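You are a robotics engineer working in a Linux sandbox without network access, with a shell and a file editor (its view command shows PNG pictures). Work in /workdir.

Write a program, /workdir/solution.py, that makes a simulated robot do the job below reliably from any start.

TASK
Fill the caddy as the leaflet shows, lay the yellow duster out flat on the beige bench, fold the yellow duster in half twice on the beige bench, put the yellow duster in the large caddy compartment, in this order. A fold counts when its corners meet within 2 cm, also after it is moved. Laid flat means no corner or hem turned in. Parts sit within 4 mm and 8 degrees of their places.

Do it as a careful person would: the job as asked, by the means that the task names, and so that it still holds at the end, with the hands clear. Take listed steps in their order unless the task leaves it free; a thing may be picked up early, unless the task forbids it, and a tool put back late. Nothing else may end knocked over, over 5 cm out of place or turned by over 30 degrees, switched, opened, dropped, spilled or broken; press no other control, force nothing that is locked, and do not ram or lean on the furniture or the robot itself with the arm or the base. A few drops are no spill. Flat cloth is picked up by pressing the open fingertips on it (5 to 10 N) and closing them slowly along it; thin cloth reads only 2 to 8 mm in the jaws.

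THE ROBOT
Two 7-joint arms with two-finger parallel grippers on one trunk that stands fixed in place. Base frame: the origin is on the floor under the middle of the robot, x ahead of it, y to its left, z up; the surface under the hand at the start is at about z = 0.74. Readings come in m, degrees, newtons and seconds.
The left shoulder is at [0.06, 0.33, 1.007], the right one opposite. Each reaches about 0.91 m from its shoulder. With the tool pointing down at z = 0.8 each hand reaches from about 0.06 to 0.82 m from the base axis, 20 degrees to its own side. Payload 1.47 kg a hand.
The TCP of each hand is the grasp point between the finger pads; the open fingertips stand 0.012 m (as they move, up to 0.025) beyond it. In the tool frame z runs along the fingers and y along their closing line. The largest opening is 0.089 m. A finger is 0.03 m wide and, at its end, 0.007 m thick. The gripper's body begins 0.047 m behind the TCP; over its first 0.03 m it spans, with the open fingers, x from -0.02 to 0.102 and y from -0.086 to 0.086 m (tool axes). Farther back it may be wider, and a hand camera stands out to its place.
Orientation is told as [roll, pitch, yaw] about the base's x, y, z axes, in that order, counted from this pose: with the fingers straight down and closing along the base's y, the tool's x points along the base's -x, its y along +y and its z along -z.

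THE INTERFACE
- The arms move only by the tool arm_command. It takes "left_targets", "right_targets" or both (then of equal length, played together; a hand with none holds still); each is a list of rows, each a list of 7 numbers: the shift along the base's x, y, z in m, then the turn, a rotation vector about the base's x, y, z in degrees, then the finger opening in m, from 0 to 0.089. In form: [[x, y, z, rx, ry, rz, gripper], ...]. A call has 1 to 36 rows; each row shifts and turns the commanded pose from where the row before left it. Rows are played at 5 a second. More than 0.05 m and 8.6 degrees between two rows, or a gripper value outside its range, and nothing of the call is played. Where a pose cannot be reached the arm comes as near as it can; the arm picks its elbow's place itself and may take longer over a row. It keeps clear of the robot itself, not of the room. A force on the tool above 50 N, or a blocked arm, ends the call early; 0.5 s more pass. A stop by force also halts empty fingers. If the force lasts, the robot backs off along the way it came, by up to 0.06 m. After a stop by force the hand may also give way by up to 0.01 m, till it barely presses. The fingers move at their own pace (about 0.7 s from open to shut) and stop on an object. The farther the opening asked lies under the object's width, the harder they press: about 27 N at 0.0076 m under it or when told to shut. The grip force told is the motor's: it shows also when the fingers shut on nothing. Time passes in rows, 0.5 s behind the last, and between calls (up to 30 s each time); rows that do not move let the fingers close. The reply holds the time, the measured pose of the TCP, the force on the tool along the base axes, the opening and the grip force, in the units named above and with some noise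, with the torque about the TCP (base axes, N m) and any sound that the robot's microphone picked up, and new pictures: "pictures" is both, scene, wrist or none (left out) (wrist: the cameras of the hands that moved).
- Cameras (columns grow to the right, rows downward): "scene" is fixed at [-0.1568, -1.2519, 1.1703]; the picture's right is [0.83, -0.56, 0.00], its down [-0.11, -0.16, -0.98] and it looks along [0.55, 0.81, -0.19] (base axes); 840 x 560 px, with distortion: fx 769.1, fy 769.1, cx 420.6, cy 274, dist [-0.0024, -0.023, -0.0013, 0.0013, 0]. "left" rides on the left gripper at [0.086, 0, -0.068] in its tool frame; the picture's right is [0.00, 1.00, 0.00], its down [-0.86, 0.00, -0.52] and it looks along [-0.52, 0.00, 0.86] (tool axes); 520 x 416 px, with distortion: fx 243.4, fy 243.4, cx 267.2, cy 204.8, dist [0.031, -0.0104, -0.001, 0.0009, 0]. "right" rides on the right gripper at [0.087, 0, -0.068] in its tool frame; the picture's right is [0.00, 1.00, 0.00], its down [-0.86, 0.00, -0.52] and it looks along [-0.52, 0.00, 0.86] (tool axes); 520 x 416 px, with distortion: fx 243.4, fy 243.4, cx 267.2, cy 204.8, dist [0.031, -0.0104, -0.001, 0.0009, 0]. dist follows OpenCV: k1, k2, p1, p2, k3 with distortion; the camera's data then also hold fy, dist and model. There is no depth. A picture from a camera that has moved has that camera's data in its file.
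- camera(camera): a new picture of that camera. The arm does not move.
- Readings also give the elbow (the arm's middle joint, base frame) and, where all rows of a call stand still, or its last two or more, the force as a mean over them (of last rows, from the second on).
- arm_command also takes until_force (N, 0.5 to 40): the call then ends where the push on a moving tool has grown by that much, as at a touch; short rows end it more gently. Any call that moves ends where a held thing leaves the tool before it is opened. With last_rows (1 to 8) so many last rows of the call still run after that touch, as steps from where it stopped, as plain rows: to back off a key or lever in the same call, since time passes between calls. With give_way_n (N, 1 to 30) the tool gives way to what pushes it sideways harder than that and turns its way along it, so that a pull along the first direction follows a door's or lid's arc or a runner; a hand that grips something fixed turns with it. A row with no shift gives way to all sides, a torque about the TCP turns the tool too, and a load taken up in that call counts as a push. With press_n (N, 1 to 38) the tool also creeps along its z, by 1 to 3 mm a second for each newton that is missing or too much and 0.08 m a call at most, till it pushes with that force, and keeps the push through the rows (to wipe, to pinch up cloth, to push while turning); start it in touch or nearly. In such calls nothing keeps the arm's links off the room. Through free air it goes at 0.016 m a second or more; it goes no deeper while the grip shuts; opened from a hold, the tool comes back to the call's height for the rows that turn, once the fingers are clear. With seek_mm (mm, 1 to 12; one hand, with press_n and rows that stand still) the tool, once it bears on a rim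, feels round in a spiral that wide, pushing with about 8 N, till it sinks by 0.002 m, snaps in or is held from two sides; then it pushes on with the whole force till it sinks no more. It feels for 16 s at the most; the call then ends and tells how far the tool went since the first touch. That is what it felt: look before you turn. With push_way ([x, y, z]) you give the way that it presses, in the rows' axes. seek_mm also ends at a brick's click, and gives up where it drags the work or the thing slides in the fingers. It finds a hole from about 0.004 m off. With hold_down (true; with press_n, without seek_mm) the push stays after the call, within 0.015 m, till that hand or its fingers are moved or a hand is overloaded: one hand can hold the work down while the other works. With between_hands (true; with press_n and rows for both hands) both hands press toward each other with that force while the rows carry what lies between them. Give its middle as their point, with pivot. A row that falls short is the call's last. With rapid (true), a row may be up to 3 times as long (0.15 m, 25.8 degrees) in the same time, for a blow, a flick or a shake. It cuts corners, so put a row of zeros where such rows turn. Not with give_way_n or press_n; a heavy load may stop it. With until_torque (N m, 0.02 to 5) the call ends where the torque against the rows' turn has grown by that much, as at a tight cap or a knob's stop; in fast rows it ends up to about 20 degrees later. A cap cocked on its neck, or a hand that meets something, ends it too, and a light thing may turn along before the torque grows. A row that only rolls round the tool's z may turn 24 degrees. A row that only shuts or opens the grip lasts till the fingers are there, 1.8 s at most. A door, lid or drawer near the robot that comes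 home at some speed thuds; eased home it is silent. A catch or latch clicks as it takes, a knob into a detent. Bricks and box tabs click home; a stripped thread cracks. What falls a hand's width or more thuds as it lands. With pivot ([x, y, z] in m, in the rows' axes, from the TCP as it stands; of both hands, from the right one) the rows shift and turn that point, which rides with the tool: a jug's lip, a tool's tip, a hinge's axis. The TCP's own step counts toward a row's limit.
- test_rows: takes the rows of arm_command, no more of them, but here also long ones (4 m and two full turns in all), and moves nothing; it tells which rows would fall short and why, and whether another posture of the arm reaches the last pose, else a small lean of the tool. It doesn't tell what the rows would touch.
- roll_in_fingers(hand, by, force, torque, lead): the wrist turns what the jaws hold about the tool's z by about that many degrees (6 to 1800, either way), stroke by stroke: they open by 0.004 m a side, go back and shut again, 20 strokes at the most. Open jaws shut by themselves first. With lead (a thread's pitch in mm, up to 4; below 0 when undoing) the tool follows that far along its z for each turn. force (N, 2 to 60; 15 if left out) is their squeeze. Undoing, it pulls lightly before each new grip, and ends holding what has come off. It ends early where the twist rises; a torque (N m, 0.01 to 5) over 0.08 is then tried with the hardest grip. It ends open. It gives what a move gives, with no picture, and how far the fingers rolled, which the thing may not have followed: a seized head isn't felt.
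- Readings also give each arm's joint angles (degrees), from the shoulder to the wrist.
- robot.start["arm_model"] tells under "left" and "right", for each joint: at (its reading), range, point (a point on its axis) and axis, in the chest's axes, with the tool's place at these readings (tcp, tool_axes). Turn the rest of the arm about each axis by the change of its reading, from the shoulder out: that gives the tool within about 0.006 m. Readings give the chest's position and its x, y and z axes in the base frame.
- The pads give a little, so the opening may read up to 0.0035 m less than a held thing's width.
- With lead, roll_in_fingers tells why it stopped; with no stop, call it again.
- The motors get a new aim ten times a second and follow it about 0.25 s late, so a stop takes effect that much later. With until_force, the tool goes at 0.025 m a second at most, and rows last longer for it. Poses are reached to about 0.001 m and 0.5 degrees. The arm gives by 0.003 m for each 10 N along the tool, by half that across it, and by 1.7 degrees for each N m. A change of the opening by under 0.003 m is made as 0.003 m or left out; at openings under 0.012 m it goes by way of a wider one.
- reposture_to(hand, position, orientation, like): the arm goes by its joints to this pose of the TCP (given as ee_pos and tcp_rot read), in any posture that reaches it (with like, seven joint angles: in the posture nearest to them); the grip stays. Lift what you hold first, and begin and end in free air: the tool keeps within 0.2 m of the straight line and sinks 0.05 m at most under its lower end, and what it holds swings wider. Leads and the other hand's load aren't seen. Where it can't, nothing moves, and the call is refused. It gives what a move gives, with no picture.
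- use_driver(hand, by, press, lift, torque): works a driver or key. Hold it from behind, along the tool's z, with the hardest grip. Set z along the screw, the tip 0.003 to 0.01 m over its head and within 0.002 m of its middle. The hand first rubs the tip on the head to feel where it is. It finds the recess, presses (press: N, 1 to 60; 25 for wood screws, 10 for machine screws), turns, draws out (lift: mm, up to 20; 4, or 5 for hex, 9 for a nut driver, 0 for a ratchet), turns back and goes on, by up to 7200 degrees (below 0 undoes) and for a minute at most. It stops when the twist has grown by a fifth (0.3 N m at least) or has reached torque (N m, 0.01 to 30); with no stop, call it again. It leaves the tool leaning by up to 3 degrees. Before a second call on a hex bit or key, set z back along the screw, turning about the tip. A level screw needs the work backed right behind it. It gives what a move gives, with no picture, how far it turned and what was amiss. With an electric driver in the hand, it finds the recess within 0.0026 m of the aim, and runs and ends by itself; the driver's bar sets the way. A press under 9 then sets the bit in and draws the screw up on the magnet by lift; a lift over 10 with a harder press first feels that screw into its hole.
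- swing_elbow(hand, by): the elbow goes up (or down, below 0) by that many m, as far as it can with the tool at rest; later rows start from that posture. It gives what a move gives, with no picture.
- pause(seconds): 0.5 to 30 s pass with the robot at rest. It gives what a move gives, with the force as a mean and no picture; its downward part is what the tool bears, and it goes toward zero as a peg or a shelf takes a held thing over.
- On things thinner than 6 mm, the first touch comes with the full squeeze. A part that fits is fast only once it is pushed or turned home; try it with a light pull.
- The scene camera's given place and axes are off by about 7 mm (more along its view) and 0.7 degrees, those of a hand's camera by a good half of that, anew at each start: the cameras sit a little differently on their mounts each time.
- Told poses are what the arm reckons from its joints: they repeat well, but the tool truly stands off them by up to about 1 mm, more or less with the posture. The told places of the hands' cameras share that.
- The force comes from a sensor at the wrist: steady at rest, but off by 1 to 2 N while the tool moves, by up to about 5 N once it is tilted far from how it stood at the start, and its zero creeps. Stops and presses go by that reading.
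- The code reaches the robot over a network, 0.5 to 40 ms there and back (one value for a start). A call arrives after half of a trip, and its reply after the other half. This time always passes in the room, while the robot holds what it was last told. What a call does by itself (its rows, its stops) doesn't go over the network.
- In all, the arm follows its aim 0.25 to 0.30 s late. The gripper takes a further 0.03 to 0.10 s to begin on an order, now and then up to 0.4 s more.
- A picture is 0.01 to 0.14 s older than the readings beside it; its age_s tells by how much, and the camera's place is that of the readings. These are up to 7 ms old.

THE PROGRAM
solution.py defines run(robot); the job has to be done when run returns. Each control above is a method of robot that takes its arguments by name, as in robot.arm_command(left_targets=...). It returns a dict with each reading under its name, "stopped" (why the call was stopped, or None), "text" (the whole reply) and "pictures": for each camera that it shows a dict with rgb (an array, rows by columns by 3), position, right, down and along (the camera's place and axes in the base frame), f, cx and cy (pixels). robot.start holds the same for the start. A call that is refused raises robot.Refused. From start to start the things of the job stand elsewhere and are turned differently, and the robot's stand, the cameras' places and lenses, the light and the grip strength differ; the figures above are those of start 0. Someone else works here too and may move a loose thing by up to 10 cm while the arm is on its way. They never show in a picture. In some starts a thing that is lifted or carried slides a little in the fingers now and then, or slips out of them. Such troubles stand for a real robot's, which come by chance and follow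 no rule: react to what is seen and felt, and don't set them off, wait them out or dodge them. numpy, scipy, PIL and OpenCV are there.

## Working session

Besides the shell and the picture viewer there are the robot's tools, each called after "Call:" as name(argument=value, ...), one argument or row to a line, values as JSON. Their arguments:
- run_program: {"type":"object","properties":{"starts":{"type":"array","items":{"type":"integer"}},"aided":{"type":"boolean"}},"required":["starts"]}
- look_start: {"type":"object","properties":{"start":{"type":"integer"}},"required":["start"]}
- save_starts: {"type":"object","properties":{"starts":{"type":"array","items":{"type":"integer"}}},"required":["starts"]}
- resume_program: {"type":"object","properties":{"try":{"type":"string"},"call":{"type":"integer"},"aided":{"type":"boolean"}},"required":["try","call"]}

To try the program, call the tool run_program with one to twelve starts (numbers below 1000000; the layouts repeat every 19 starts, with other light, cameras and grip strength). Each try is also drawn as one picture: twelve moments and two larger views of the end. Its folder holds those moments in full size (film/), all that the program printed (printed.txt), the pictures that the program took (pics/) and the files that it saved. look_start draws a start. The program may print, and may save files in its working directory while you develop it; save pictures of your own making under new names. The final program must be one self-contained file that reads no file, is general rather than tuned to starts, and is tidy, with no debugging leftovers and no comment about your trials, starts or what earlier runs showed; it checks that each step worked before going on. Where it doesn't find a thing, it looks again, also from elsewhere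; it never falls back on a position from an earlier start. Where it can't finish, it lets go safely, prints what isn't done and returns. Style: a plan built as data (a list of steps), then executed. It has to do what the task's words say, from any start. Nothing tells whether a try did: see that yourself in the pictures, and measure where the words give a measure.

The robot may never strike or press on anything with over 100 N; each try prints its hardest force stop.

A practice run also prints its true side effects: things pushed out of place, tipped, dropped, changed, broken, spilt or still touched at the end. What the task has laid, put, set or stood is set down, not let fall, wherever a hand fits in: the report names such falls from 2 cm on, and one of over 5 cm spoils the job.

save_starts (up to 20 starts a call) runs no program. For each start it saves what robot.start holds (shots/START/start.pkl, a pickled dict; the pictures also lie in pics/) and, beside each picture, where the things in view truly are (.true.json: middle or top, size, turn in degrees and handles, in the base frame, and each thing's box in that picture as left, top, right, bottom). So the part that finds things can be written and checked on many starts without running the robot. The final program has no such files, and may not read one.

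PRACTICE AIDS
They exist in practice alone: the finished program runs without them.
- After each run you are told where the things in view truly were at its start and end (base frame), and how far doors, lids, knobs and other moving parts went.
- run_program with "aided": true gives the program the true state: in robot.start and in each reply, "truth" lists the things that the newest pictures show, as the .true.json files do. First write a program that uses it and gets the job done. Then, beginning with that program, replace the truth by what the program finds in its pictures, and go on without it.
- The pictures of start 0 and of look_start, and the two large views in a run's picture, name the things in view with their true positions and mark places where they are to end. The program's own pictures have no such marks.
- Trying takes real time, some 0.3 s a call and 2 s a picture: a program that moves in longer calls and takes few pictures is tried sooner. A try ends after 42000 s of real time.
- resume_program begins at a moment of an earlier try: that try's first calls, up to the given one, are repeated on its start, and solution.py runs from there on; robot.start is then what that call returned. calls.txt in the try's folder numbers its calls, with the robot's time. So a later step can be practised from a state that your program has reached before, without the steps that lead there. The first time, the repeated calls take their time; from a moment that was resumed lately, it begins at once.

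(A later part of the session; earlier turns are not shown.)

```bash
cd /workdir && cat src/70_sheet.py
```

```text
# ---------------------------------------------------------------- seeing the duster

SIDE = 0.3
STRIDE = 0.002


def yellowness(view, bare):
    """For each pixel, from 0 on the bench to 1 on the duster; `bare` are points that mostly lie on bare bench."""
    warm, blue = view.smooth[..., :2].mean(2), view.smooth[..., 2]
    pixels = view.project(bare)
    tints = view.sample(blue / (warm + 1), pixels)[view.shows(pixels) & (view.sample(warm, pixels) > 50)]
    tints = tints[(tints > 0.55) & (tints < 1.0)]
    expected = warm * (np.median(tints) if len(tints) else 0.75)
    return np.clip((expected - blue) / (expected + 10) / 0.6, 0, 1)


def line_through(points):
    """The middle of the points, their line's direction from first to last, and how far they stray from it."""
    middle = points.mean(0)
    _, spreads, axes = np.linalg.svd(points - middle, full_matrices=False)
    return middle, axes[0] * np.sign(axes[0] @ (points[-1] - points[0])), spreads[1] / math.sqrt(len(points))


def crossing(first, second):
    (start, along, _), (other, other_along, _) = first, second
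    return start + along * (left_of(other_along) @ (other - start)) / (left_of(other_along) @ along)


@dataclass
class Pinch:
    """Where a hand's fingertips are, and the tool's yaw: the pleat between them runs along it."""
    point: np.ndarray
    yaw: float

    def moved(self, offset):
        return Pinch(self.point + offset, self.yaw)


class Sheet:
    """The duster's outline, anticlockwise, with how far from flat on the bench each point of it is."""

    def __init__(self, views, centre, z=BENCH + 0.001):
        self.points = grid(centre, (0.32, 0.36), 0.001, z)
        shares = [self.yellow_in(view) for view in views]
        least, most = (np.nan_to_num(pick.reduce(shares)) for pick in (np.fmin, np.fmax))
        labels, _ = ndimage.label(ndimage.binary_opening(least > 0.5, iterations=2))
        sizes = np.bincount(labels.ravel(), minlength=2)[1:]
        self.area = sizes.max() * 1e-6
        if self.area < 0.004:
            return
        self.inside = ndimage.binary_fill_holes(ndimage.binary_dilation(labels == 1 + sizes.argmax(), iterations=4)
                                                & (least > 0.5))
        self.area, self.centre = self.inside.sum() * 1e-6, self.points[self.inside].mean(0)
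        self.trace()
        around = self.outline + 0.004 * self.outward
        self.whole = (np.any([view.shows(view.project(around)) for view in views], 0).all()
                      and np.isfinite(self.beside(least, [0.004])).all())
        self.raised = np.clip(self.beside(most - least, np.arange(-0.002, 0.02, 0.001)), 0, 1).sum(1) * 0.001
        self.square_up()

    def yellow_in(self, view):
        """How yellow the view shows each point of the map; not a number where it is hidden or dark."""
        pixels = view.project(self.points)
        shown = view.shows(pixels) & (view.sample(view.light, pixels) > 25)
        return np.where(shown, view.sample(yellowness(view, self.points[::10, ::10]), pixels), np.nan)

    def still_in(self, view):
        """Whether the view shows the duster where it was."""
        return (self.yellow_in(view)[ndimage.binary_erosion(self.inside, iterations=9)] < 0.3).sum() < 300

    def ruffled(self, views):
        """The area of the thin shadows that a turned-in hem or corner throws on the duster's top."""
        inner, depths = ndimage.binary_erosion(self.inside, iterations=9), []
        nearest = tuple(ndimage.distance_transform_edt(~ndimage.binary_erosion(self.inside, iterations=5),
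                                                       return_distances=False, return_indices=True))
        for view in views:
            pixels = view.project(self.points + UP * 0.005)
            light = ndimage.gaussian_filter(np.log(view.sample(view.light, pixels) + 1)[nearest], 1.5)
            depths.append(np.where(view.shows(pixels), ndimage.black_tophat(light, 17), 0))
        self.dbg=np.median(depths,0)*inner
        return (np.median(depths, 0)[inner] > 0.05).sum() * 1e-6

    def trace(self):
        contours, _ = cv2.findContours(self.inside.astype(np.uint8), cv2.RETR_EXTERNAL, cv2.CHAIN_APPROX_NONE)
        cells = max(contours, key=len)[:, 0]
        ring = ndimage.gaussian_filter1d(self.points[cells[:, 1], cells[:, 0]], 1.5, axis=0, mode="wrap")
        ring = np.concatenate([ring, ring[:1]])
        run = np.concatenate([[0], np.cumsum(np.linalg.norm(np.diff(ring, axis=0), axis=1))])
        self.outline = np.column_stack([np.interp(np.arange(0, run[-1], STRIDE), run, axis) for axis in ring.T])
        along = np.roll(self.outline, -3, 0) - np.roll(self.outline, 3, 0)
        self.outward = np.cross(along, UP) / np.maximum(np.linalg.norm(along, axis=1, keepdims=True), 1e-9)

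    def beside(self, image, offsets):
        """A map's values at those distances outside each point of the outline."""
        spots = self.outline[:, None] + self.outward[:, None] * np.asarray(offsets)[:, None]
        cells = (spots - self.points[0, 0])[..., :2] / 0.001
        return ndimage.map_coordinates(image, np.moveaxis(cells, -1, 0), order=1, cval=np.nan)

    def stretch(self, start, end):
        """The indices of the outline from one to the other."""
        return np.arange(start, start + (end - start) % len(self.outline) + 1) % len(self.outline)

    def spots(self):
        """Places on the outline, each with how much it looks like a true corner."""
        ring, arm = self.outline, round(0.024 / STRIDE)
        back, ahead = (np.roll(ring, side * arm, 0) - ring for side in (1, -1))
        angles = np.degrees(np.arctan2(np.cross(ahead, back)[:, 2], (ahead * back).sum(1))) % 360
        sharp = (angles == ndimage.minimum_filter1d(angles, 2 * arm, mode="wrap")) & (angles < 135)
        spots = [(k, 0.0) for k in range(0, len(ring), arm) if 150 < angles[k] < 200]
        for k in np.flatnonzero(sharp):
            sides = self.stretch(k - 18, k - 3), self.stretch(k + 3, k + 18)
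            before, after = (line_through(ring[side]) for side in sides)
            angle = math.degrees(math.acos(np.clip(-before[1] @ after[1], -1, 1)))
            blunt = norm(crossing(before, after) - ring[k]) if 30 < angle < 150 else 0.0
            raised = float(np.nanmean(self.raised[self.stretch(k - 15, k + 15)]))
            spots.append((int(k), 1 / (1 + ((angle - 90) / 18) ** 2 + (blunt / 0.006) ** 2 + (raised / 0.005) ** 2
                                       + ((before[2] + after[2]) / 0.0015) ** 2)))
        return spots

    def hem_pinch(self, index, way, inward):
        """The pinch so far inside the outline, with its yaw along the outline: anticlockwise for a way of 1."""
        behind, here, ahead = self.outline.take([index - 6 * way, index, index + 6 * way], 0, mode="wrap")
        return Pinch(at(here + inward * way * left_of(level(ahead - behind)), BENCH), bearing(ahead - behind))

    def pairs(self, inward):
        """Pairs of pinches, those first that are likeliest to lie on one near hem; corners are left free to hang."""
        options = []
        for (start, merit), (end, other_merit) in permutations(self.spots(), 2):
            between, (first, second) = self.stretch(start, end), self.outline[[start, end]]
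            apart = norm(second - first)
            if apart < 0.315 and len(between) * STRIDE < 0.33:
                score = merit + other_merit + 0.3 * np.mean(self.raised[between] < 0.004) + apart - first[0] - second[0]
                for inset in (25, 17, 9):
                    pair = (self.hem_pinch(start + inset * (merit > 0), 1, inward),
                            self.hem_pinch(end - inset * (other_merit > 0), -1, inward))
                    if norm(pair[0].point - pair[1].point) > 0.135:
                        options.append((score + 0.004 * inset, pair, (merit, other_merit, inset, first, second)))
        return [option[1:] for option in sorted(options, key=lambda option: -option[0])]

    def square_up(self):
        """Fits four straight sides: their corners and lengths, the outline's worst stray and the corners' curl."""
        rough = cv2.boxPoints(cv2.minAreaRect(np.float32(self.outline[:, :2] * 1000))) / 1000
        ends = sorted(int(np.argmin(np.linalg.norm(self.outline[:, :2] - corner, axis=1))) for corner in rough)
        sides = [self.outline[self.stretch(start, end)] for start, end in zip(ends, np.roll(ends, -1))]
        self.corners, self.stray = self.outline[ends], 1.0
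        if min(map(len, sides)) >= 20:
            lines = [line_through(side[3:-3]) for side in sides]
            self.corners = np.array([crossing(lines[k - 1], lines[k]) for k in range(4)])
            strays = [np.abs((side - middle) @ left_of(along)).max() for side, (middle, along, _) in zip(sides, lines)]
            self.stray = max(*strays, *np.linalg.norm(self.corners - self.outline[ends], axis=1) / 2)
        self.sides = np.linalg.norm(np.roll(self.corners, -1, 0) - self.corners, axis=1)
        self.blunt = np.linalg.norm(self.corners - self.outline[ends], axis=1)
        self.curls = np.array([self.raised[self.stretch(end - 10, end + 10)].mean() for end in ends])

    def measures(self, length, width, stray):
        """Whether the outline is a clean rectangle with sides within those bounds."""
        pairs = sorted(self.sides.reshape(2, 2).T, key=sum)
        return self.stray < stray and all(low < side < high for (low, high), pair in zip((width, length), pairs)
                                          for side in pair)

    def side_facing(self, way):
        """The pose of the middle of the side that faces that way, with x across the duster, and how far across it is."""
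        middles = (self.corners + np.roll(self.corners, -1, 0)) / 2
        spans = np.roll(middles, 2, 0) - middles
        k = np.argmin([level(span) @ way for span in spans])
        return Pose(*middles[k, :2], bearing(spans[k])), norm(spans[k])
```

```bash
cd /workdir && cat src/80_duster.py
```

```text
# ---------------------------------------------------------------- handling the duster

HEM_PINCH, FOLD_PINCH = 0.04, 0.05
HANGING, HALF_HANGING = 0.273, 0.139
OVERHANG = 0.025
COMPARTMENT = Pose(0, 0.054, 0)


def swing(start, end, count=6):
    """Stages from one to the other, rising first; a pair of hands turns about its middle."""
    stages, middles = [], [np.mean([pinch.point for pinch in ends.values()], 0) for ends in (start, end)]
    for share in np.linspace(0, 1, count + 1)[1:]:
        late = share ** 1.5
        middle = middles[0] + (middles[1] - middles[0]) * vec(late, late, share ** 0.7)
        stages.append({})
        for hand in start:
            before, after = start[hand].point - middles[0], end[hand].point - middles[1]
            arm = heading(bearing(before) + late * wrap(bearing(after) - bearing(before)))
            stages[-1][hand] = Pinch(middle + arm * (norm(before) + late * (norm(after) - norm(before))),
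                                     start[hand].yaw + late * (end[hand].yaw - start[hand].yaw))
    return stages


def laying(end, curve):
    """Stages that draw hanging cloth onto the bench, away from the robot; the curve is (way still to go, height)."""
    return [{hand: pinch.moved(vec(-back, 0, height)) for hand, pinch in end.items()} for back, height in curve]


HALF_CURVE = ((0.25, 0.153), (0.19, 0.128), (0.139, 0.112), (0.1, 0.09), (0.019, 0.022), (0.0, 0.005))


def edgewise(hand, side, x, height, tilt, opening=0.0):
    """The aim that puts the nearer pad's front edge at x of the side's frame, with the fingers tilted toward its x."""
    ahead = heading(side.yaw)
    lean = turn(-left_of(ahead) * tilt)
    axes = lean @ tool(side.yaw + (90 if hand == LEFT else -90))
    middle = side.world((x, 0, BENCH + height)) + lean @ ahead * max(opening, 0.004) / 2
    return Aim(middle - axes[:, 2] * tip_length(opening), axes, opening)


def scooping(hand, side, over):
    """Aims that bring one finger under a side that overhangs the bench so far, raise it and shut the other on it."""
    way = [(-0.012, 0.09, 30), (-0.008, 0.003, 30), (0.012, -0.031, 30), (over - 0.006, -0.012, 33),
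           (over - 0.004, 0.004, 38), (over + 0.002, 0.009, 40)]
    return ([edgewise(hand, side, *stage, OPEN) for stage in way],
            [edgewise(hand, side, over + 0.002, 0.01, 40, opening)
             for opening in (0.07, 0.055, 0.04, 0.028, 0.016, 0.006, 0, 0, 0)])


def turning_over(hand, side, over, length):
    """Aims that carry a held side over in a low arc, in which the cloth's own curve keeps its corners up."""
    end = length - over - 0.012
    way = [(over + 0.01, 0.028, 28), (over + 0.03, 0.048, 12), (over + 0.06, 0.06, 0), (end - 0.11, 0.055, 0),
           (end - 0.03, 0.04, 0), (end - 0.008, 0.027, 0), (end, 0.014, 0)]
    return [edgewise(hand, side, *stage) for stage in way]


class Folder:
    """Spreads, folds and stows the duster."""

    def __init__(self, hands, scene):
        self.hands = hands
        self.scene = scene
        self.centre = self.sheet = None

    def see(self):
        """Finds the duster's outline, from above and from three sides."""
        hands = self.hands
        hands.rise(LEFT)
        hands.park(RIGHT)
        centre = self.work_spot() if self.centre is None else self.centre
        for attempt in range(4):
            views = [hands.look_from(LEFT, *self.viewpoint(centre, 180, 0))]
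            sheet = Sheet(views, centre)
            if sheet.area < 0.004:
                centre = self.work_spot() + vec(0, 0.25, 0) * (-1) ** attempt
                continue
            centre = at(sheet.centre, BENCH)
            views += [hands.look_from(LEFT, *self.viewpoint(centre, yaw, 32)) for yaw in (90, 215, 335)]
            sheet, self.centre = Sheet(views, centre), centre
            log('SEE',round(sheet.area/0.09,3),sheet.whole,round(sheet.stray,4),np.round(sheet.sides*1000),np.round(sheet.curls*1000),np.round(sheet.blunt*1000),tcloth())
            if sheet.whole:
                self.sheet = sheet
                return sheet
        raise Trouble("the duster was not found")

    def viewpoint(self, target, yaw, slant):
        """The reachable pose nearest to one that looks at the target along that heading and slant."""
        options = []
        for change, less, nearer in product((0, 20, -20), (0, 8, 16, 24), (0, 0.05, 0.1, 0.15, 0.25)):
            eye = target + 0.4 * UP - heading(yaw + change) * (0.4 * math.tan(math.radians(slant - less)) - 0.06)
            axes = tool(yaw + change, min(max(CAMERA_TILT - slant + less, 0), 40))
            place = eye - axes @ CAMERA_IN_TOOL + nearer * level(SHOULDER[LEFT] - eye)
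            options.append((abs(change) / 40 + less / 8 + nearer / 0.04, place, axes))
        for _, place, axes in sorted(options, key=lambda option: option[0]):
            if self.hands.posture(LEFT, place, axes) is not None:
                return place, axes
        raise Trouble("the duster lies out of sight")

    def fingertips(self, hand, pinch, opening=0.0, most=32):
        """The aim that puts the fingertips there, leaning no more than reach needs; or None."""
        for lean in range(0, most + 1, 4):
            axes = leaning(pinch.yaw, -left_of(level(pinch.point - SHOULDER[hand])) * lean)
            place = pinch.point - axes[:, 2] * tip_length(opening) + UP * abs(axes[2, 1]) * (opening / 2 + 0.004)
            if self.hands.posture(hand, place, axes, opening) is not None:
                return Aim(place, axes)
        return None

    def aims(self, stages, opening=0.0, most=32):
        """Each hand's aims through the stages; None if any of them is out of reach or too near to something."""
        paths, obstacles = {hand: [] for hand in stages[0]}, self.scene.obstacles()
        body = np.concatenate([box(*block) for block in gripper_blocks(opening)])
        for stage in stages:
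            for hand, pinch in stage.items():
                aim = self.fingertips(hand, pinch, opening, most)
                if aim is None or gripper_gaps(aim.place, aim.axes, opening, obstacles).min() < 0.008:
                    return None
                paths[hand].append(aim)
            for one, other in permutations([path[-1] for path in paths.values()], 2):
                if gripper_gaps(one.place, one.axes, opening, body @ other.axes.T + other.place).min() < 0.004:
                    return None
        return paths

    def pinch(self, pinches, opening):
        """Takes the duster at those places; tells whether each hand holds it."""
        hands = self.hands
        low = {hand: Aim(at(pinch.point, BENCH + 0.0045 + tip_length(opening)), tool(pinch.yaw))
               for hand, pinch in pinches.items()}
        middle = np.mean([pinch.point for pinch in pinches.values()], 0)
        for hand, pinch in pinches.items():
            apart = level(pinch.point - middle) * max(0.12 - norm(pinch.point - middle), 0)
            standby = self.fingertips(hand, pinch.moved(apart + UP * (CLEAR - BENCH - 0.02)))
            hands.rise(hand)
            hands.travel(hand, standby.place, standby.axes)
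        if not all(self.unmoved(hand) for hand in pinches):
            return False
        hands.move({hand: [Aim(aim.place + UP * 0.07, aim.axes, opening), aim] for hand, aim in low.items()}, step=0.03)
        hands.move({hand: [Aim()] * 3 + [Aim(opening=0.0)] * 3 for hand in pinches}, press_n=7)
        log('PINCH',[hands.width(h) for h in pinches],[np.round((hands.place(h)-low[h].place)*1000,1) for h in pinches])
        return self.holds(pinches)

    def unmoved(self, hand):
        ok = self.sheet.still_in(self.hands.look(hand))
        if not ok: log('MOVED',hand,tcloth())
        return ok

    def holds(self, hands):
        return all(self.hands.width(hand) > 0.0012 for hand in hands)

    def release(self, hands, opening):
        self.hands.move({hand: [Aim(opening=opening)] * 3 + [Aim(self.hands.aim[hand].place + UP * 0.06)]
                         for hand in hands}, step=0.03)

    def stretch(self):
        """Moves the hands apart until the cloth between them is taut; tells how far apart they are then."""
        hands = self.hands
        left, right = (hands.aim[hand].place for hand in HANDS)
        way = level(left - right)
        more = way * (0.36 - norm(left - right)) / 2
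        hands.move({LEFT: [Aim(left + more)], RIGHT: [Aim(right - more)]}, step=0.002, until_force=2.5)
        hands.move({hand: [Aim(hands.aim[hand].place - side * 0.002 * way)] for hand, side in zip(HANDS, (1, -1))})
        log('STRETCH',round(norm(hands.place(LEFT) - hands.place(RIGHT)),4))
        return norm(hands.aim[LEFT].place - hands.aim[RIGHT].place)

    def spreading(self, spot, yaws, apart):
        """The stages that draw the duster over the bench's edge onto the spot, and those that brush its hem over."""
        end = {hand: Pinch(spot + vec(HANGING - SIDE / 2, side * apart / 2, 0), yaws[hand])
               for hand, side in zip(HANDS, (1, -1))}
        edge = end[LEFT].point[0] - self.scene.edge
        curve = ((edge - 0.08, 0.298), (edge + 0.03, 0.29), (edge + 0.03, 0.2), (edge - 0.1, 0.17), (0.09, 0.08),
                 (0.0, 0.005))
        return laying(end, curve), laying(end, ((0.0, 0.006), (-0.07, 0.006), (-0.06, 0.06)))

    def work_spot(self):
        """The middle of a free square of bench on which both hands can spread the duster."""
        for back, aside in sorted(product((0, 0.04, 0.08), np.arange(0, 0.3, 0.02)), key=sum):
            spot = vec(max(self.scene.edge + 0.19, 0.5) + back, -aside, BENCH)
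            lay, brush = self.spreading(spot, {LEFT: -90, RIGHT: 90}, SIDE)
            if np.abs(self.scene.obstacles() - spot)[:, :2].max(1).min() > SIDE / 2 + 0.04:
                if self.aims(lay) and self.aims(brush, 0.06):
                    return spot
        raise Trouble("there is no room to spread the duster")

    def ways_to_open(self, spot, inward):
        """Yields pinches on the outline, best first, with the hands' yaws once aloft and their aims on the way up."""
        for ends, info in self.sheet.pairs(inward)[:400]:
            for (left, right), flips in product((ends, ends[::-1]), product((0, 180), repeat=2)):
                axis, apart = bearing(left.point - right.point), norm(left.point - right.point)
                pinches = {hand: Pinch(one.point, one.yaw + flip) for hand, one, flip in zip(HANDS, (left, right), flips)}
                yaws = {hand: pinches[hand].yaw + wrap(90 - axis) + wrap(axis + facing - one.yaw)
                        for hand, one, facing in zip(HANDS, (left, right), (180, 0))}
                if abs(wrap(90 - axis)) < 110 and self.aims([pinches], HEM_PINCH, 0):
                    lift = self.aims(swing(pinches, self.spreading(spot, yaws, apart)[0][0]))
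                    if lift and all(self.aims(self.spreading(spot, yaws, span)[0]) for span in (apart, SIDE)):
                        log('PAIR',np.round(info[:3],2),round(apart,3),round(axis),flips,tnear(info[3]),tnear(info[4]))
                        yield pinches, yaws, lift

    def open_out(self, inward):
        """Takes the duster by two places on its outline, stretches it in the air and lays it down again."""
        hands, spot = self.hands, self.work_spot()
        pinches, yaws, lift = next(self.ways_to_open(spot, inward), (None,) * 3)
        if pinches is None:
            raise Trouble("the duster cannot be reached")
        if not self.pinch(pinches, HEM_PINCH):
            return self.release(HANDS, HEM_PINCH)
        self.centre = spot
        if not (hands.move(lift) and self.holds(HANDS)):
            log('LOST')
            hands.move(self.aims(self.spreading(spot, yaws, 0.2)[0][-2:]), step=0.02)
            return self.release(HANDS, HEM_PINCH)
        lay, brush = self.spreading(spot, yaws, self.stretch())
        hands.move(self.aims(lay[1:]), step=0.02)
        hands.grip(HANDS, 0.06)
        hands.move(self.aims(brush, 0.06), step=0.012)

    def iron(self, corner, stroke):
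        """Presses a curled corner flat; with `stroke`, the shut fingers first sweep out over it."""
        hands, out = self.hands, level(corner - self.sheet.centre)
        way = [(-0.07, 0.17), (-0.07, 0.02), (-0.07, 0.0035), (0.01, 0.0035), (0.01, 0.025)] if stroke else [(-0.016, 0.17)]
        way += [(-0.016, 0.025), (-0.016, 0.01)]
        for most, hand, twist in product((0, 12, 24), HANDS, (0, 180, 90, 270)):
            paths = self.aims([{hand: Pinch(at(corner + out * far, BENCH + height), bearing(out) + twist)}
                               for far, height in way[1:]], 0.0, most)
            high = self.fingertips(hand, Pinch(at(corner + out * way[0][0], BENCH + way[0][1]), bearing(out) + twist))
            if paths and high:
                log('IRON',hand,most,twist,tnear(corner))
                if self.hover(hand, high):
                    hands.go(hand, replace(paths[hand][0], opening=0.0), step=0.02)
                    hands.go(hand, *paths[hand][1:], step=0.01)
                    hands.move({hand: [Aim()] * 8}, press_n=6)
                    hands.shift(hand, UP * 0.06)
                return

    def lies_flat(self, leeway):
        sheet = self.sheet
        return (sheet.measures((0.297, 0.32), (0.297, 0.32), 0.007 + 0.001 * leeway)
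                and sheet.curls.max() < 0.006 + 0.002 * leeway)

    def spread(self):
        """Lays the duster out flat on the work spot."""
        for attempt in range(10):
            sheet = self.see()
            curled = sheet.corners[(sheet.curls > 0.003) | (sheet.blunt > 0.006)]
            if len(curled) and sheet.measures((0.294, 0.32), (0.294, 0.32), 0.022):
                for corner in curled:
                    self.iron(corner, True)
                sheet = self.see()
            if self.lies_flat(min(attempt, 5)) and norm(sheet.centre - self.work_spot()) < 0.06:
                return
            self.open_out((0.016, 0.018, 0.022)[attempt % 3])
        raise Trouble("the duster does not lie flat")

    def ways_to_halve(self):
        """Yields pinches at both ends of the duster's middle line, and the hands' aims from there on."""
        side, width = self.sheet.side_facing(heading(90))
        places = [side.world((x, 0, BENCH)) for x in (0.019, width - 0.019)]
        for most, ahead, flips in product((0, 8, 16, 24), (0, 0.04, 0.08, 0.12), product((0, 180), repeat=2)):
            middle = vec(self.scene.edge + 0.245 + ahead, self.work_spot()[1], BENCH)
            pinches, end = {}, {}
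            for hand, place, sign, flip in zip(HANDS, places, (1, -1), flips):
                yaw = flip - 90 * sign
                pinches[hand] = Pinch(place, yaw + wrap(side.yaw + 90))
                end[hand] = Pinch(middle + vec(0, sign * (width / 2 - 0.019), 0), yaw)
            lay = laying(end, HALF_CURVE)
            paths = self.aims([pinches], FOLD_PINCH, 0) and self.aims(swing(pinches, lay[0], 4) + lay[1:], 0.0, most)
            if paths:
                log('HALVE',most,ahead,flips,pinches,end)
                yield pinches, paths, middle - vec(SIDE / 4, 0, 0)

    def halve(self):
        """Lifts the flat duster by its middle line, so that the halves hang together, and lays it down."""
        pinches, paths, centre = next(self.ways_to_halve(), (None,) * 3)
        if pinches is None:
            raise Trouble("the duster cannot be reached to fold it")
        if self.pinch(pinches, FOLD_PINCH) and self.hands.move(paths, step=0.017):
            self.centre = centre
        self.release(HANDS, 0.02)
        ok=self.see().measures((0.285, 0.32), (0.135, 0.165), 0.012)
        peek(self.hands,'halved')
        if not ok:
            raise Trouble("the first fold is not true")

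    def reaches(self, hand, aims):
        return all(self.hands.posture(hand, aim.place, aim.axes, aim.opening) is not None for aim in aims)

    def hover(self, hand, aim):
        """Brings one hand to the aim and the other out of the way; tells whether the duster still lies as seen."""
        hands = self.hands
        hands.park(RIGHT if hand == LEFT else LEFT)
        hands.rise(hand, aim.place[2])
        hands.travel(hand, aim.place, aim.axes)
        hands.grip([hand], OPEN, 2)
        return self.unmoved(hand)

    def slide(self, start, goal):
        """Presses the open fingertips on the duster at one pose and drags it to another."""
        hands, twist, options = self.hands, wrap(goal.yaw - start.yaw), []
        for hand, yaw, around in product(HANDS, (90, -90, 0, 180), (0, 360, -360)):
            stages = [Aim(at(start.centre + share * (goal.centre - start.centre), BENCH + 0.004 + tip_length(OPEN)),
                          tool(start.yaw + yaw + share * (twist + around)), OPEN) for share in np.linspace(0, 1, 7)]
            if abs(twist + around) < 200:
                postures = [hands.posture(hand, aim.place, aim.axes) for aim in stages]
                if all(joints is not None for joints in postures) and np.abs(np.diff(postures, axis=0)).max() < 90:
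                    options.append((np.abs(postures)[:, 6].max() + 100 * (hand == RIGHT) + 50 * (yaw % 180 == 0),
                                    hand, stages))
        if not options:
            raise Trouble("the duster cannot be reached to slide it")
        _, hand, stages = min(options, key=lambda option: option[0])
        log('SLIDE',hand,start,goal,yaw_and_lean(stages[0].axes)[0])
        if self.hover(hand, replace(stages[0], place=stages[0].place + UP * 0.14)):
            hands.go(hand, Aim(stages[0].place + UP * 0.008), step=0.03)
            hands.move({hand: [Aim()] * 8}, press_n=3)
            for aim in stages:
                aim.place[2] = hands.aim[hand].place[2]
            hands.go(hand, *stages[1:], step=0.008, spin=5, press_n=3)
            hands.shift(hand, UP * 0.08)
            self.centre = at(goal.centre, BENCH)
            return True
        return False

    def bring_to_edge(self, way, y):
        """Slides the duster until its side that faces that way overhangs the bench; gives that side and its span."""
        for _ in range(5):
            side, length = self.sheet.side_facing(way)
            log('SIDE',side,round(length,4),round(self.scene.edge-side.x,4))
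            if abs(self.scene.edge - side.x - OVERHANG) < 0.004 and abs(side.yaw) < 3 and abs(side.y - y) < 0.02:
                return side, length
            middle, area = Pose(length / 2, 0, 0), self.sheet.area
            if self.slide(side.then(middle), Pose(self.scene.edge - OVERHANG, y, 0).then(middle)):
                way = heading(180)
            if abs(self.see().area / area - 1) > 0.1:
                break
        raise Trouble("the duster did not slide to the bench's edge")

    def station(self, length, hands):
        """The hand and the y at which a side can be taken at the bench's edge and carried that far over."""
        for hand, y in product(hands, np.arange(0.02, -0.2, -0.02)):
            side = Pose(self.scene.edge - OVERHANG, y, 0)
            room = np.linalg.norm((self.scene.obstacles() - side.world((length / 2, 0, 0)))[:, :2], axis=1).min()
            aims = scooping(hand, side, OVERHANG)[0] + turning_over(hand, side, OVERHANG, length)
            if room > math.hypot(length / 2, SIDE / 4) + 0.025 and self.reaches(hand, aims):
                return hand, y
        raise Trouble("the bench's edge cannot be reached")

    def take_side(self, way, least, hands):
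        """Grips a side through all its layers, at least that thick; gives the hand, the side, its overhang and span."""
        hand, y = self.station(self.sheet.side_facing(way)[1], hands)
        for _ in range(3):
            side, length = self.bring_to_edge(way, y)
            peek(self.hands,'edge')
            way, over = heading(180), self.scene.edge - side.x
            scoop, shut = scooping(hand, side, over)
            if self.hover(hand, scoop[0]):
                if self.hands.go(hand, *scoop[1:3], step=0.02) and self.hands.go(hand, *scoop[3:], *shut, step=0.008):
                    log('TAKE',hand,self.hands.width(hand),self.hands.squeeze(hand)); self.hands.look(hand)
                    if self.hands.width(hand) > least:
                        return hand, side, over, length
                    self.hands.go(hand, *shut[4::-1], scoop[-1])
                self.hands.shift(hand, vec(-0.03, 0, 0.06), step=0.01)
            self.see()
        raise Trouble("the duster's side could not be gripped")

    def let_fall_flat(self, hand):
        """Opens a little and draws the fingers up, so that the side held upright falls flat."""
        self.hands.grip([hand], 0.021)
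        self.hands.shift(hand, UP * 0.05, step=0.01)

    def quarter(self):
        """Takes one end of the once folded duster and lays it on the other."""
        way = max(heading(180), heading(270), key=lambda way: self.sheet.side_facing(way)[1])
        hand, side, over, length = self.take_side(way, 0.0022, HANDS)
        self.hands.go(hand, *turning_over(hand, side, over, length), step=0.015)
        log('LAID',self.hands.width(hand)); self.hands.look(hand)
        self.let_fall_flat(hand)
        self.centre = side.world((0.75 * length, 0, BENCH))
        crease, span = self.see().side_facing(heading(180))
        log('QUARTER',side.sees(crease),round(span,4),round(length,4)); peek(self.hands,'quartered')
        if not self.sheet.measures((0.135, 0.168), (0.13, 0.168), 0.012):
            raise Trouble("the second fold is not true")
        for corner in sorted(self.sheet.corners, key=lambda corner: corner[0])[2:]:
            self.iron(corner, False)
        peek(self.hands,'pressed')

    def stowing(self, over, length):
        """Aims that lower the hanging duster at the compartment's far wall and lay it toward the near one."""
        side, hang = self.scene.caddy.then(COMPARTMENT).then(Pose(-length / 2, 0, 0)), length - over
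        way = [(0.0, hang + 0.185), (length - 0.04, hang + 0.075), (length - 0.02, hang + 0.04),
               (length + 0.012, hang + 0.012)]
        way += [(length + 0.008 - (hang + 0.002) * math.sin(angle), 0.021 + (hang - 0.021) * math.cos(angle))
                for angle in np.radians((8, 25, 45, 65, 90))]
        aims = []
        for x, height in way:
            options = (edgewise(LEFT, side, x, height, tilt) for tilt in range(10, 55, 3))
            aims.append(next((aim for aim in options if self.reaches(LEFT, [aim])), None))
        if None in aims:
            raise Trouble("the large compartment cannot be reached")
        return aims

    def stow(self):
        """Takes the folded duster by its open side and lays it in the large compartment."""
        hands, scene = self.hands, self.scene
        _, side, over, length = self.take_side(heading(180), 0.0036, [LEFT])
        lift = [edgewise(LEFT, side, over + x, height, tilt)
                for x, height, tilt in ((0.01, 0.05, 35), (0.05, 0.12, 20), (0.09, 0.3, 10))]
        aims = self.stowing(over, length)
        log('STOW',[round(norm(yaw_and_lean(a.axes)[1])) for a in aims])
        if hands.go(LEFT, *lift, step=0.025) and hands.travel(LEFT, aims[0].place, aims[0].axes):
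            hands.wait([LEFT], 1)
            log('CADDY',scene.find_caddy([hands.look(LEFT)]),scene.caddy,tpose('caddy'),hands.width(LEFT))
            aims = self.stowing(over, length)
            peek(hands,'hang'); hands.go(LEFT, *aims[1:3], step=0.02) and hands.go(LEFT, *aims[3:], step=0.012); peek(hands,'down')
            hands.look(LEFT)
        self.let_fall_flat(LEFT)
        hands.rise(LEFT); hands.wait([LEFT],1); hands.look(LEFT); peek(hands,'stowed')
        log('INSIDE',np.round(tpose('caddy').then(COMPARTMENT).local(TRUTH['yellow duster']['centre'])*1000))
```

```bash
cd /workdir && cat src/20_view.py src/30_things.py src/40_grips.py
```

```text
# ---------------------------------------------------------------- pictures

class View:
    """A hand camera's picture; `mount` corrects the camera's told place (3 in m) and axes (3 in degrees)."""

    def __init__(self, picture, mount, fingers):
        self.picture = picture
        self.mount = mount
        self.rgb = np.asarray(picture["rgb"], np.float32)
        self.focal = vec(picture["f"], picture.get("fy", picture["f"]))
        self.middle = vec(picture["cx"], picture["cy"])
        self.dist = np.asarray(picture.get("dist", np.zeros(5)), float)
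        self.size = vec(self.rgb.shape[1], self.rgb.shape[0])
        self.smooth = cv2.GaussianBlur(self.rgb, (0, 0), 0.8)
        self.light = self.smooth.mean(2)
        self.fingers = fingers
        self.blank([])

    def frame(self, mount=None):
        mount = self.mount if mount is None else mount
        axes = np.column_stack([self.picture[key] for key in ("right", "down", "along")])
        return self.picture["position"] + axes @ mount[:3], axes @ turn(mount[3:])

    @property
    def eye(self):
        return self.frame()[0]

    def project(self, points, mount=None):
        eye, axes = self.frame(mount)
        seen = (np.asarray(points) - eye) @ axes
        depth = np.maximum(seen[..., 2], 1e-3)
        x, y = np.clip(seen[..., 0] / depth, -2, 2), np.clip(seen[..., 1] / depth, -2, 2)
        k1, k2, p1, p2, k3 = self.dist
        r2 = np.minimum(x * x + y * y, 3.0)
        gain = 1 + r2 * (k1 + r2 * (k2 + r2 * k3))
        bent = np.stack([x * gain + 2 * p1 * x * y + p2 * (r2 + 2 * x * x),
                         y * gain + 2 * p2 * x * y + p1 * (r2 + 2 * y * y)], -1)
        return bent * self.focal + self.middle

    def rays(self, pixels):
        matrix = np.array([[self.focal[0], 0, self.middle[0]], [0, self.focal[1], self.middle[1]], [0, 0, 1]])
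        flat = cv2.undistortPoints(np.asarray(pixels, float).reshape(-1, 1, 2), matrix, self.dist)[:, 0]
        return np.column_stack([flat, np.ones(len(flat))]) @ self.frame()[1].T

    def on_level(self, pixels, z):
        rays, eye = self.rays(pixels), self.eye
        return eye + rays * ((z - eye[2]) / np.minimum(rays[:, 2], -1e-3))[:, None]

    def silhouette(self, bodies, margin):
        """The pixels that the bodies, each given by its points, cover or come near."""
        image = np.zeros(self.light.shape, np.uint8)
        for points in bodies:
            hull = cv2.convexHull(np.rint(self.project(points)).astype(np.int32))
            cv2.fillConvexPoly(image, hull, 1)
            cv2.polylines(image, [hull], True, 1, 2 * margin)
        return image > 0

    def blank(self, bodies):
        """Marks the gripper and the bodies as hiding what lies behind them."""
        self.clear = ~(self.silhouette(self.fingers, 7) | self.silhouette(bodies, 3))
        self.clear[int(0.89 * self.size[1]):] = False
        return self

    def without(self, bodies):
        return copy.copy(self).blank(bodies)

    def shows(self, pixels):
        """Which pixels lie in the picture, off the gripper and off what is blanked out."""
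        return np.all((pixels >= 1) & (pixels <= self.size - 2), -1) & (self.sample(self.clear, pixels) > 0.5)

    def share(self, colour):
        """For each pixel, from 0 to 1, how surely it has the colour."""
        return np.clip((self.smooth @ colour / (self.light + 12) - 0.1) / 0.14, 0, 1)

    def sample(self, image, pixels):
        flat = np.asarray(pixels, np.float32).reshape(-1, 2)
        padded = np.concatenate([flat, np.zeros((-len(flat) % 1000, 2), np.float32)]).reshape(-1, 1000, 2)
        values = cv2.remap(np.asarray(image, np.float32), padded, None, cv2.INTER_LINEAR)
        return values.reshape(-1, *image.shape[2:])[:len(flat)].reshape(*pixels.shape[:-1], *image.shape[2:])


def grid(centre, half, step, z):
    """Points on a level, indexed by x, then y."""
    xs = centre[0] + np.arange(-round(half[0] / step), round(half[0] / step) + 1) * step
    ys = centre[1] + np.arange(-round(half[1] / step), round(half[1] / step) + 1) * step
    x, y = np.meshgrid(xs, ys, indexing="ij")
    return np.stack([x, y, np.full_like(x, z)], -1)


def peak(profiles):
    """Where each row of values is highest, between the samples, and how high."""
    rows = np.arange(len(profiles))
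    best = np.clip(np.argmax(profiles, 1), 1, profiles.shape[1] - 2)
    low, top, high = (profiles[rows, best + k] for k in (-1, 0, 1))
    return best + np.clip((low - high) / np.minimum(2 * (low + high - 2 * top), -1e-6), -1, 1), top


# ---------------------------------------------------------------- rigid things

TEAL, PINK, BLUE = vec(-1, 0.8, 0.2), vec(0.5, -1, 0.5), vec(-0.2, -0.8, 1)
BRIGHT = vec(0.5, 0.0, 0.5)
DIVIDER_TOP = CADDY_FLOOR + 0.044


@dataclass(eq=False)
class Shape:
    """How a thing looks and what room it takes, in its own frame: x to its back, z as on the bench."""
    colour: np.ndarray
    outline: np.ndarray
    body: np.ndarray
    top: float
    round: bool = False


def shell(half_x, half_y, top):
    """Points on the walls of an upright box."""
    xs, ys = (np.linspace(-half, half, int(half / 0.005) + 2) for half in (half_x, half_y))
    zs = np.arange(top, BENCH, -0.015)
    return np.concatenate([box(xs, ys[[0, -1]], zs), box(xs[[0, -1]], ys, zs)])


def divider(length):
    return Shape(BRIGHT, box((-0.0015, 0.0015), (-length / 2, length / 2), [DIVIDER_TOP]),
                 shell(0.0015, length / 2, DIVIDER_TOP), DIVIDER_TOP)


def bottle(colour, outline, *profile):
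    heights = np.arange(profile[-1][1], 0, -0.008)
    radii = np.interp(heights, *np.transpose(profile)[::-1])
    return Shape(colour, outline, rings(*zip(radii, heights), count=16), BENCH + profile[-1][1], round=True)


CADDY = Shape(TEAL, box(*np.outer(CADDY_HALF, (-1, 1)), (BENCH, CADDY_RIM)), shell(*CADDY_HALF, CADDY_RIM), CADDY_RIM)
LONG_DIVIDER, SHORT_DIVIDER = divider(0.199), divider(0.097)
SPONGE = Shape(PINK, box((-0.015, 0.008), (-0.042, 0.042), [BENCH + 0.06]), shell(0.015, 0.042, BENCH + 0.06),
               BENCH + 0.06)
CREAM = bottle(PINK, rings((0.014, 0.113), (0.014, 0.133)),
               (0.028, 0.083), (0.014, 0.113), (0.014, 0.134), (0.004, 0.142))
SPRAY = bottle(BLUE, rings((0.023, 0.087), (0.023, 0.098), (0.013, 0.115)),
               (0.023, 0.098), (0.0135, 0.115), (0.0135, 0.134), (0.008, 0.136), (0.008, 0.152))
RACK_PLACES = (Pose(-0.0175, 0, 0), Pose(0.0175, -0.066, 0), Pose(0.0175, 0.066, 0))
RACK_BODY, RACK_FROM_EDGE = shell(0.035, 0.125, BENCH + 0.014), 0.1315


def level_map(views, image_of, points):
    """The mean over the views of an image's values at the points, and how many views show each point."""
    total, count = np.zeros(points.shape[:-1]), np.zeros(points.shape[:-1])
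    for view in views:
        pixels = view.project(points)
        shown = view.shows(pixels)
        total += shown * view.sample(image_of(view), pixels)
        count += shown
    return total / np.maximum(count, 1), count


def best_match(evidence, points, inside, reach, halo, yaws):
    """The pose at which a pattern covers most evidence and its halo least, with a score of up to 1."""
    step = points[1, 0, 0] - points[0, 0, 0]
    spots, best = grid((0, 0), (reach + halo,) * 2, step, 0.0), (-1.0, None)
    for yaw in yaws:
        local = Pose(0, 0, yaw).local(spots)
        pattern = inside(local[..., 0], local[..., 1])
        around = ~pattern & (ndimage.distance_transform_edt(~pattern) * step <= halo)
        kernel = pattern / pattern.sum() - 0.7 * around / around.sum()
        score = cv2.filter2D(evidence.astype(np.float32), -1, kernel, borderType=cv2.BORDER_CONSTANT)
        index = np.unravel_index(np.argmax(score), score.shape)
        best = max(best, (float(score[index]), Pose(*points[index][:2], yaw)), key=lambda match: match[0])
    return best


def search(shape, views, centre, half):
    """The rough pose of a coloured thing: where the views agree on its colour at the height of its widest part."""
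    z, step, inside, reach, yaws = {
        CADDY: (CADDY_RIM, 0.004, lambda x, y: (abs(x) < CADDY_HALF[0]) & (abs(y) < CADDY_HALF[1]), 0.19,
                range(-40, 41, 2)),
        SPONGE: (SPONGE.top, 0.002, lambda x, y: (abs(x + 0.0035) < 0.0115) & (abs(y) < 0.042), 0.046,
                 range(-90, 90, 5)),
        CREAM: (BENCH + 0.13, 0.002, lambda x, y: np.hypot(x, y) < 0.014, 0.016, [0]),
        SPRAY: (BENCH + 0.098, 0.002, lambda x, y: np.hypot(x, y) < 0.023, 0.025, [0]),
    }[shape]
    points = grid(centre, half, step, z)
    mean, count = level_map(views, lambda view: view.share(shape.colour), points)
    evidence = (1.5 * mean ** 2 - 0.5) * np.minimum(count / min(len(views), 2), 1)
    score, pose = best_match(evidence, points, inside, reach, 0.012, yaws)
    return pose if score > 0.25 else None


def search_rack(views, centre, half):
    """The rough pose of the rack, by the bright top edges of its three dividers."""
    points = grid(centre, half, 0.0015, DIVIDER_TOP)
    mean, _ = level_map(views, lambda view: np.log(view.smooth @ BRIGHT + 10), points)
    ridge = np.clip(mean - np.maximum(np.roll(mean, 3, 0), np.roll(mean, -3, 0)), 0, 0.3) / 0.3

    def inside(x, y):
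        return np.any([(abs(x - place.x) < 0.0015) & (abs(y - place.y) < length / 2)
                       for place, length in zip(RACK_PLACES, (0.199, 0.097, 0.097))], 0)

    score, pose = best_match(ridge, points, inside, 0.12, 0.005, np.arange(-6, 6.1, 1.0))
    return pose if score > 0.12 else None


def find_edges(view, shape, pose, reach):
    """Along the shape's outline: its points, the nearest edges of its colour, their normals, and the points tried."""
    seen = pose.world(shape.outline) - view.eye
    hull = shape.outline[cv2.convexHull(np.float32(seen[:, :2] / -seen[:, 2:]), returnPoints=False)[:, 0]]
    points, along = [], []
    for start, end in zip(hull, np.roll(hull, -1, 0)):
        count = max(round(norm(end - start) / 0.003), 1)
        points += [start + (end - start) * (k + 0.5) / count for k in range(count)]
        along += [(end - start) / norm(end - start)] * count
    points = np.array(points)
    pixels = view.project(pose.world(points))
    tangents = view.project(pose.world(points + np.array(along) * 0.001)) - pixels
    tangents /= np.linalg.norm(tangents, axis=1, keepdims=True) + 1e-9
    normals = tangents[:, ::-1] * (-1, 1)
    offsets = np.arange(-reach - 2.5, reach + 2.6, 0.5)
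    strips = (pixels[:, None, None] + normals[:, None, None] * offsets[:, None, None]
              + tangents[:, None, None] * np.arange(-1.0, 1.1)[:, None])
    tried = view.shows(strips).all((1, 2))
    colours = view.sample(view.rgb, strips).mean(2)
    drop = -ndimage.gaussian_filter1d(colours @ shape.colour, 1.5, axis=1, order=1)[:, 5:-5]
    index, height = peak(drop)
    found = tried & (height > 0.017 * (colours.mean((1, 2)) + 20)) & (index > 0.5) & (index < drop.shape[1] - 1.5)
    edges = pixels + normals * (offsets[5] + index / 2)[:, None]
    return points[found], edges[found], normals[found], int(tried.sum())


def fit_outline(shape, views, pose, reach=8, slack=None):
    """Refines a pose on the edges in the views and tells which share of the outline bears it out.

    With `slack` (m, degrees) the views' camera mount is refined too, by about that much."""
    start = views[0].mount.copy()
    spread = np.repeat(slack, 3) if slack else np.ones(0)
    state = np.concatenate([[pose.x, pose.y, pose.yaw, 0.0], np.zeros(len(spread))])
    guess, unit = state.copy(), np.concatenate([[0.001, 0.001, 0.5, 0.2], spread])

    def misses(values):
        mount = start + values[4:] if slack else start
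        trial = Pose(*values[:3], pose.lift)
        return np.concatenate([((view.project(trial.world(points), mount) - edges) * normals).sum(1)
                               + values[3] for view, (points, edges, normals, _) in zip(views, found)])

    def cost(values):
        doubt = np.concatenate([[0.02, 0.02, 0.01 if shape.round else 10.0, 0.3], spread])
        return np.concatenate([misses(values) * weights, (values - guess) / doubt])

    for its_reach in (reach, (reach + 2) / 2, 2, 2):
        found = [find_edges(view, shape, Pose(*state[:3], pose.lift), its_reach) for view in views]
        if sum(len(points) for points, *_ in found) < 8:
            return pose, 0.0
        for width in (its_reach, its_reach / 2, its_reach / 4):
            weights = 1 / np.sqrt(1 + (misses(state) / width) ** 2)
            state = least_squares(cost, state, x_scale=unit, max_nfev=6).x
        if slack:
            views[0].mount[:] = start + state[4:]
    return Pose(*state[:3], pose.lift), float((np.abs(misses(state)) < 1.2).sum() / sum(tried for *_, tried in found))


def white_side_back(views, pose):
    """The sponge's pose, turned half round if its white layer lies on the other side of the pink."""
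    turned = pose.then(Pose(-0.007, 0, 180))
    strip = box((0.0105, 0.0125), np.linspace(-0.035, 0.035, 15), [SPONGE.top])
    return max(pose, turned, key=lambda one: level_map(views, lambda view: view.rgb.min(2), one.world(strip))[0].mean())


def label_yaw(shape, views, pose):
    """The bottle's yaw by the side edges of its label, which is at the front, and how well they show."""
    half, colour = (60, -BLUE + vec(0.5, -0.5, 0)) if shape is SPRAY else (53, PINK)
    steps = np.arange(1.0, 25.0, 1.5)
    angles = np.outer((-1, 1), (half,))[:, None] + np.outer((1, -1), steps)[:, None] * vec(1, -1)[:, None]
    out = -np.stack([np.cos(np.radians(angles)), np.sin(np.radians(angles)), 0 * angles], -1)
    radius = 0.023 if shape is SPRAY else (abs(out / (0.023, 0.025, 1)) ** 3.2).sum(-1, keepdims=True) ** (-1 / 3.2)
    surface = (out * radius)[..., None, :] + UP * (BENCH + np.linspace(0.052, 0.074, 6))[:, None]
    yaws = np.arange(-180.0, 180.0)
    turns = turn(np.outer(yaws, UP))
    points, normals = (np.einsum("yij,...j->y...i", turns, own) for own in (surface, out))
    points += pose.centre
    scores, weights = np.zeros(360), np.zeros(360)
    for view in views:
        pixels, sight = view.project(points), view.eye - points[..., 0, :]
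        distance = np.linalg.norm(sight, axis=-1)
        facing = (sight * normals).sum(-1) / distance
        weight = np.clip(facing - 0.15, 0, 0.4) * view.shows(pixels).all(-1) * np.minimum(0.3 / distance, 1)
        weight = weight.min(2) * np.exp(-steps / 10)
        tint = view.sample(view.smooth @ colour / (view.light + 12), pixels).mean(-1)
        scores += ((tint[:, :, 0] - tint[:, :, 1]) * weight).sum((1, 2))
        weights += weight.sum((1, 2))
    best = int(np.argmax(scores))
    return yaws[best], scores[best]


# ---------------------------------------------------------------- choosing a grip

@dataclass(eq=False)
class Part:
    """One part of the kit: its place in the caddy's frame, the jaws' openings, and grips as (offset, depth)."""
    name: str
    shape: Shape
    home: Pose
    width: float
    approach: float
    shut: float
    grips: tuple


LONG = Part("long divider", LONG_DIVIDER, Pose(0, -0.046, 90), 0.003, 0.014, 0.0,
            ((0.0, 0.026), (0.012, 0.026), (0.025, 0.02), (0.04, 0.02), (0.06, 0.026)))
FAR = Part("far short divider", SHORT_DIVIDER, Pose(0.034, -0.101, 0), 0.003, 0.014, 0.0,
           ((0.0, 0.026), (0.012, 0.026), (0.024, 0.026)))
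NEAR = replace(FAR, name="near short divider", home=Pose(-0.034, -0.101, 0))
PAD = Part("sponge", SPONGE, Pose(-0.0678, -0.1003, 0, 0.003), 0.03, 0.046, 0.021,
           ((0.0, 0.024), (0.012, 0.024), (0.024, 0.024)))
CLEANER = Part("cream cleaner", CREAM, Pose(0, -0.1003, 0, 0.003), 0.028, 0.05, 0.0, ((0.0, 0.028),))
SPRAYER = Part("glass spray", SPRAY, Pose(0.0678, -0.1003, 0, 0.003), 0.027, 0.05, 0.0, ((0.0, 0.035),))
DIVIDERS, LOOSE = (LONG, FAR, NEAR), (PAD, CLEANER, SPRAYER)


@dataclass
class Grip:
    """The tool's pose in the frame of the part that it holds."""
    point: np.ndarray
    axes: np.ndarray
    cost: float = 0.0

    def on(self, pose, lift=0.0):
        return pose.world(self.point) + UP * lift, turn(UP * pose.yaw) @ self.axes

    def holding(self, points, place, axes):
        """Where the part's points are with the tool at that pose."""
        return (points - self.point) @ self.axes @ axes.T + place


def grips_of(part):
    """All ways to take a standing part from above."""
    yaws = range(0, 360, 15) if part.shape.round else (90, 270)
    for yaw, pitch, (offset, depth) in product(yaws, (0, 10, -10, 20, -20, 30, -30), part.grips):
        axes = tool(yaw, pitch)
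        for y in {offset, -offset}:
            point = vec(0.0, y, part.shape.top - depth + 0.006) - (tip_length(part.width) - 0.006) * axes[:, 2]
            yield Grip(point, axes, abs(pitch) / 10 + offset / 0.02)


def room_for(part, grip, pose, obstacles):
    """The least gap between the obstacles and the gripper on its way down to the grip, less a margin for tall ones."""
    near = obstacles[np.linalg.norm((obstacles - pose.world(grip.point))[:, :2], axis=1) < 0.19]
    margins = 0.004 * (near[:, 2] > SPONGE.top + 0.004)
    return min((gripper_gaps(*grip.on(pose, up), part.approach, near) - margins).min(initial=1.0)
               for up in (0.0, 0.03, 0.06))


def carrying_lift(hands, part, grip, start, goal, obstacles):
    """The highest lift within reach at which part and gripper pass over all obstacles; or None."""
    tree = cKDTree(obstacles)
    for lift in (0.18, 0.15, 0.12, 0.09):
        ends = [hands.posture(LEFT, *grip.on(pose, lift), part.approach) for pose in (goal, start)]
        if any(joints is None for joints in ends):
            continue
        route = hands.route(LEFT, *ends[::-1], part.width)
        for joints in np.concatenate([np.linspace(*leg, 10) for leg in zip(route, route[1:])]):
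            points, _, axes = hands.arm[LEFT].forward(joints)
            if min(tree.query(grip.holding(part.shape.body, points[7], axes))[0].min(),
                   gripper_gaps(points[7], axes, part.width, obstacles).min()) < 0.015:
                return None
        return lift
    return None


def choose_grip(hands, part, start, goals, obstacles):
    """The best grip that takes the part from its start to one of the goals, that goal and the lift; or None."""
    options, tall = [], obstacles[obstacles[:, 2] > CADDY_RIM + 0.005]
    for grip in grips_of(part):
        room = room_for(part, grip, start, tall if part in DIVIDERS else obstacles)
        for goal in goals if room > 0.001 else []:
            least, cost = min(room, room_for(part, grip, goal, tall)), grip.cost
            for place, axes in (grip.on(start), grip.on(goal)):
                wrist = abs((yaw_and_lean(axes)[0] - hands.arm[LEFT].outward(place)) % 360 - 180)
                cost += wrist / 180 + max(wrist - 140, 0) / 10
            if least > 0.001:
                options.append((cost + max(0.008 - least, 0) / 0.002, grip, goal))
    for _, grip, goal in sorted(options, key=lambda option: option[0]):
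        if all(hands.posture(LEFT, *grip.on(pose), part.approach) is not None for pose in (goal, start)):
            lift = carrying_lift(hands, part, grip, start, goal, obstacles)
            if lift:
                return grip, goal, lift
    return None
```

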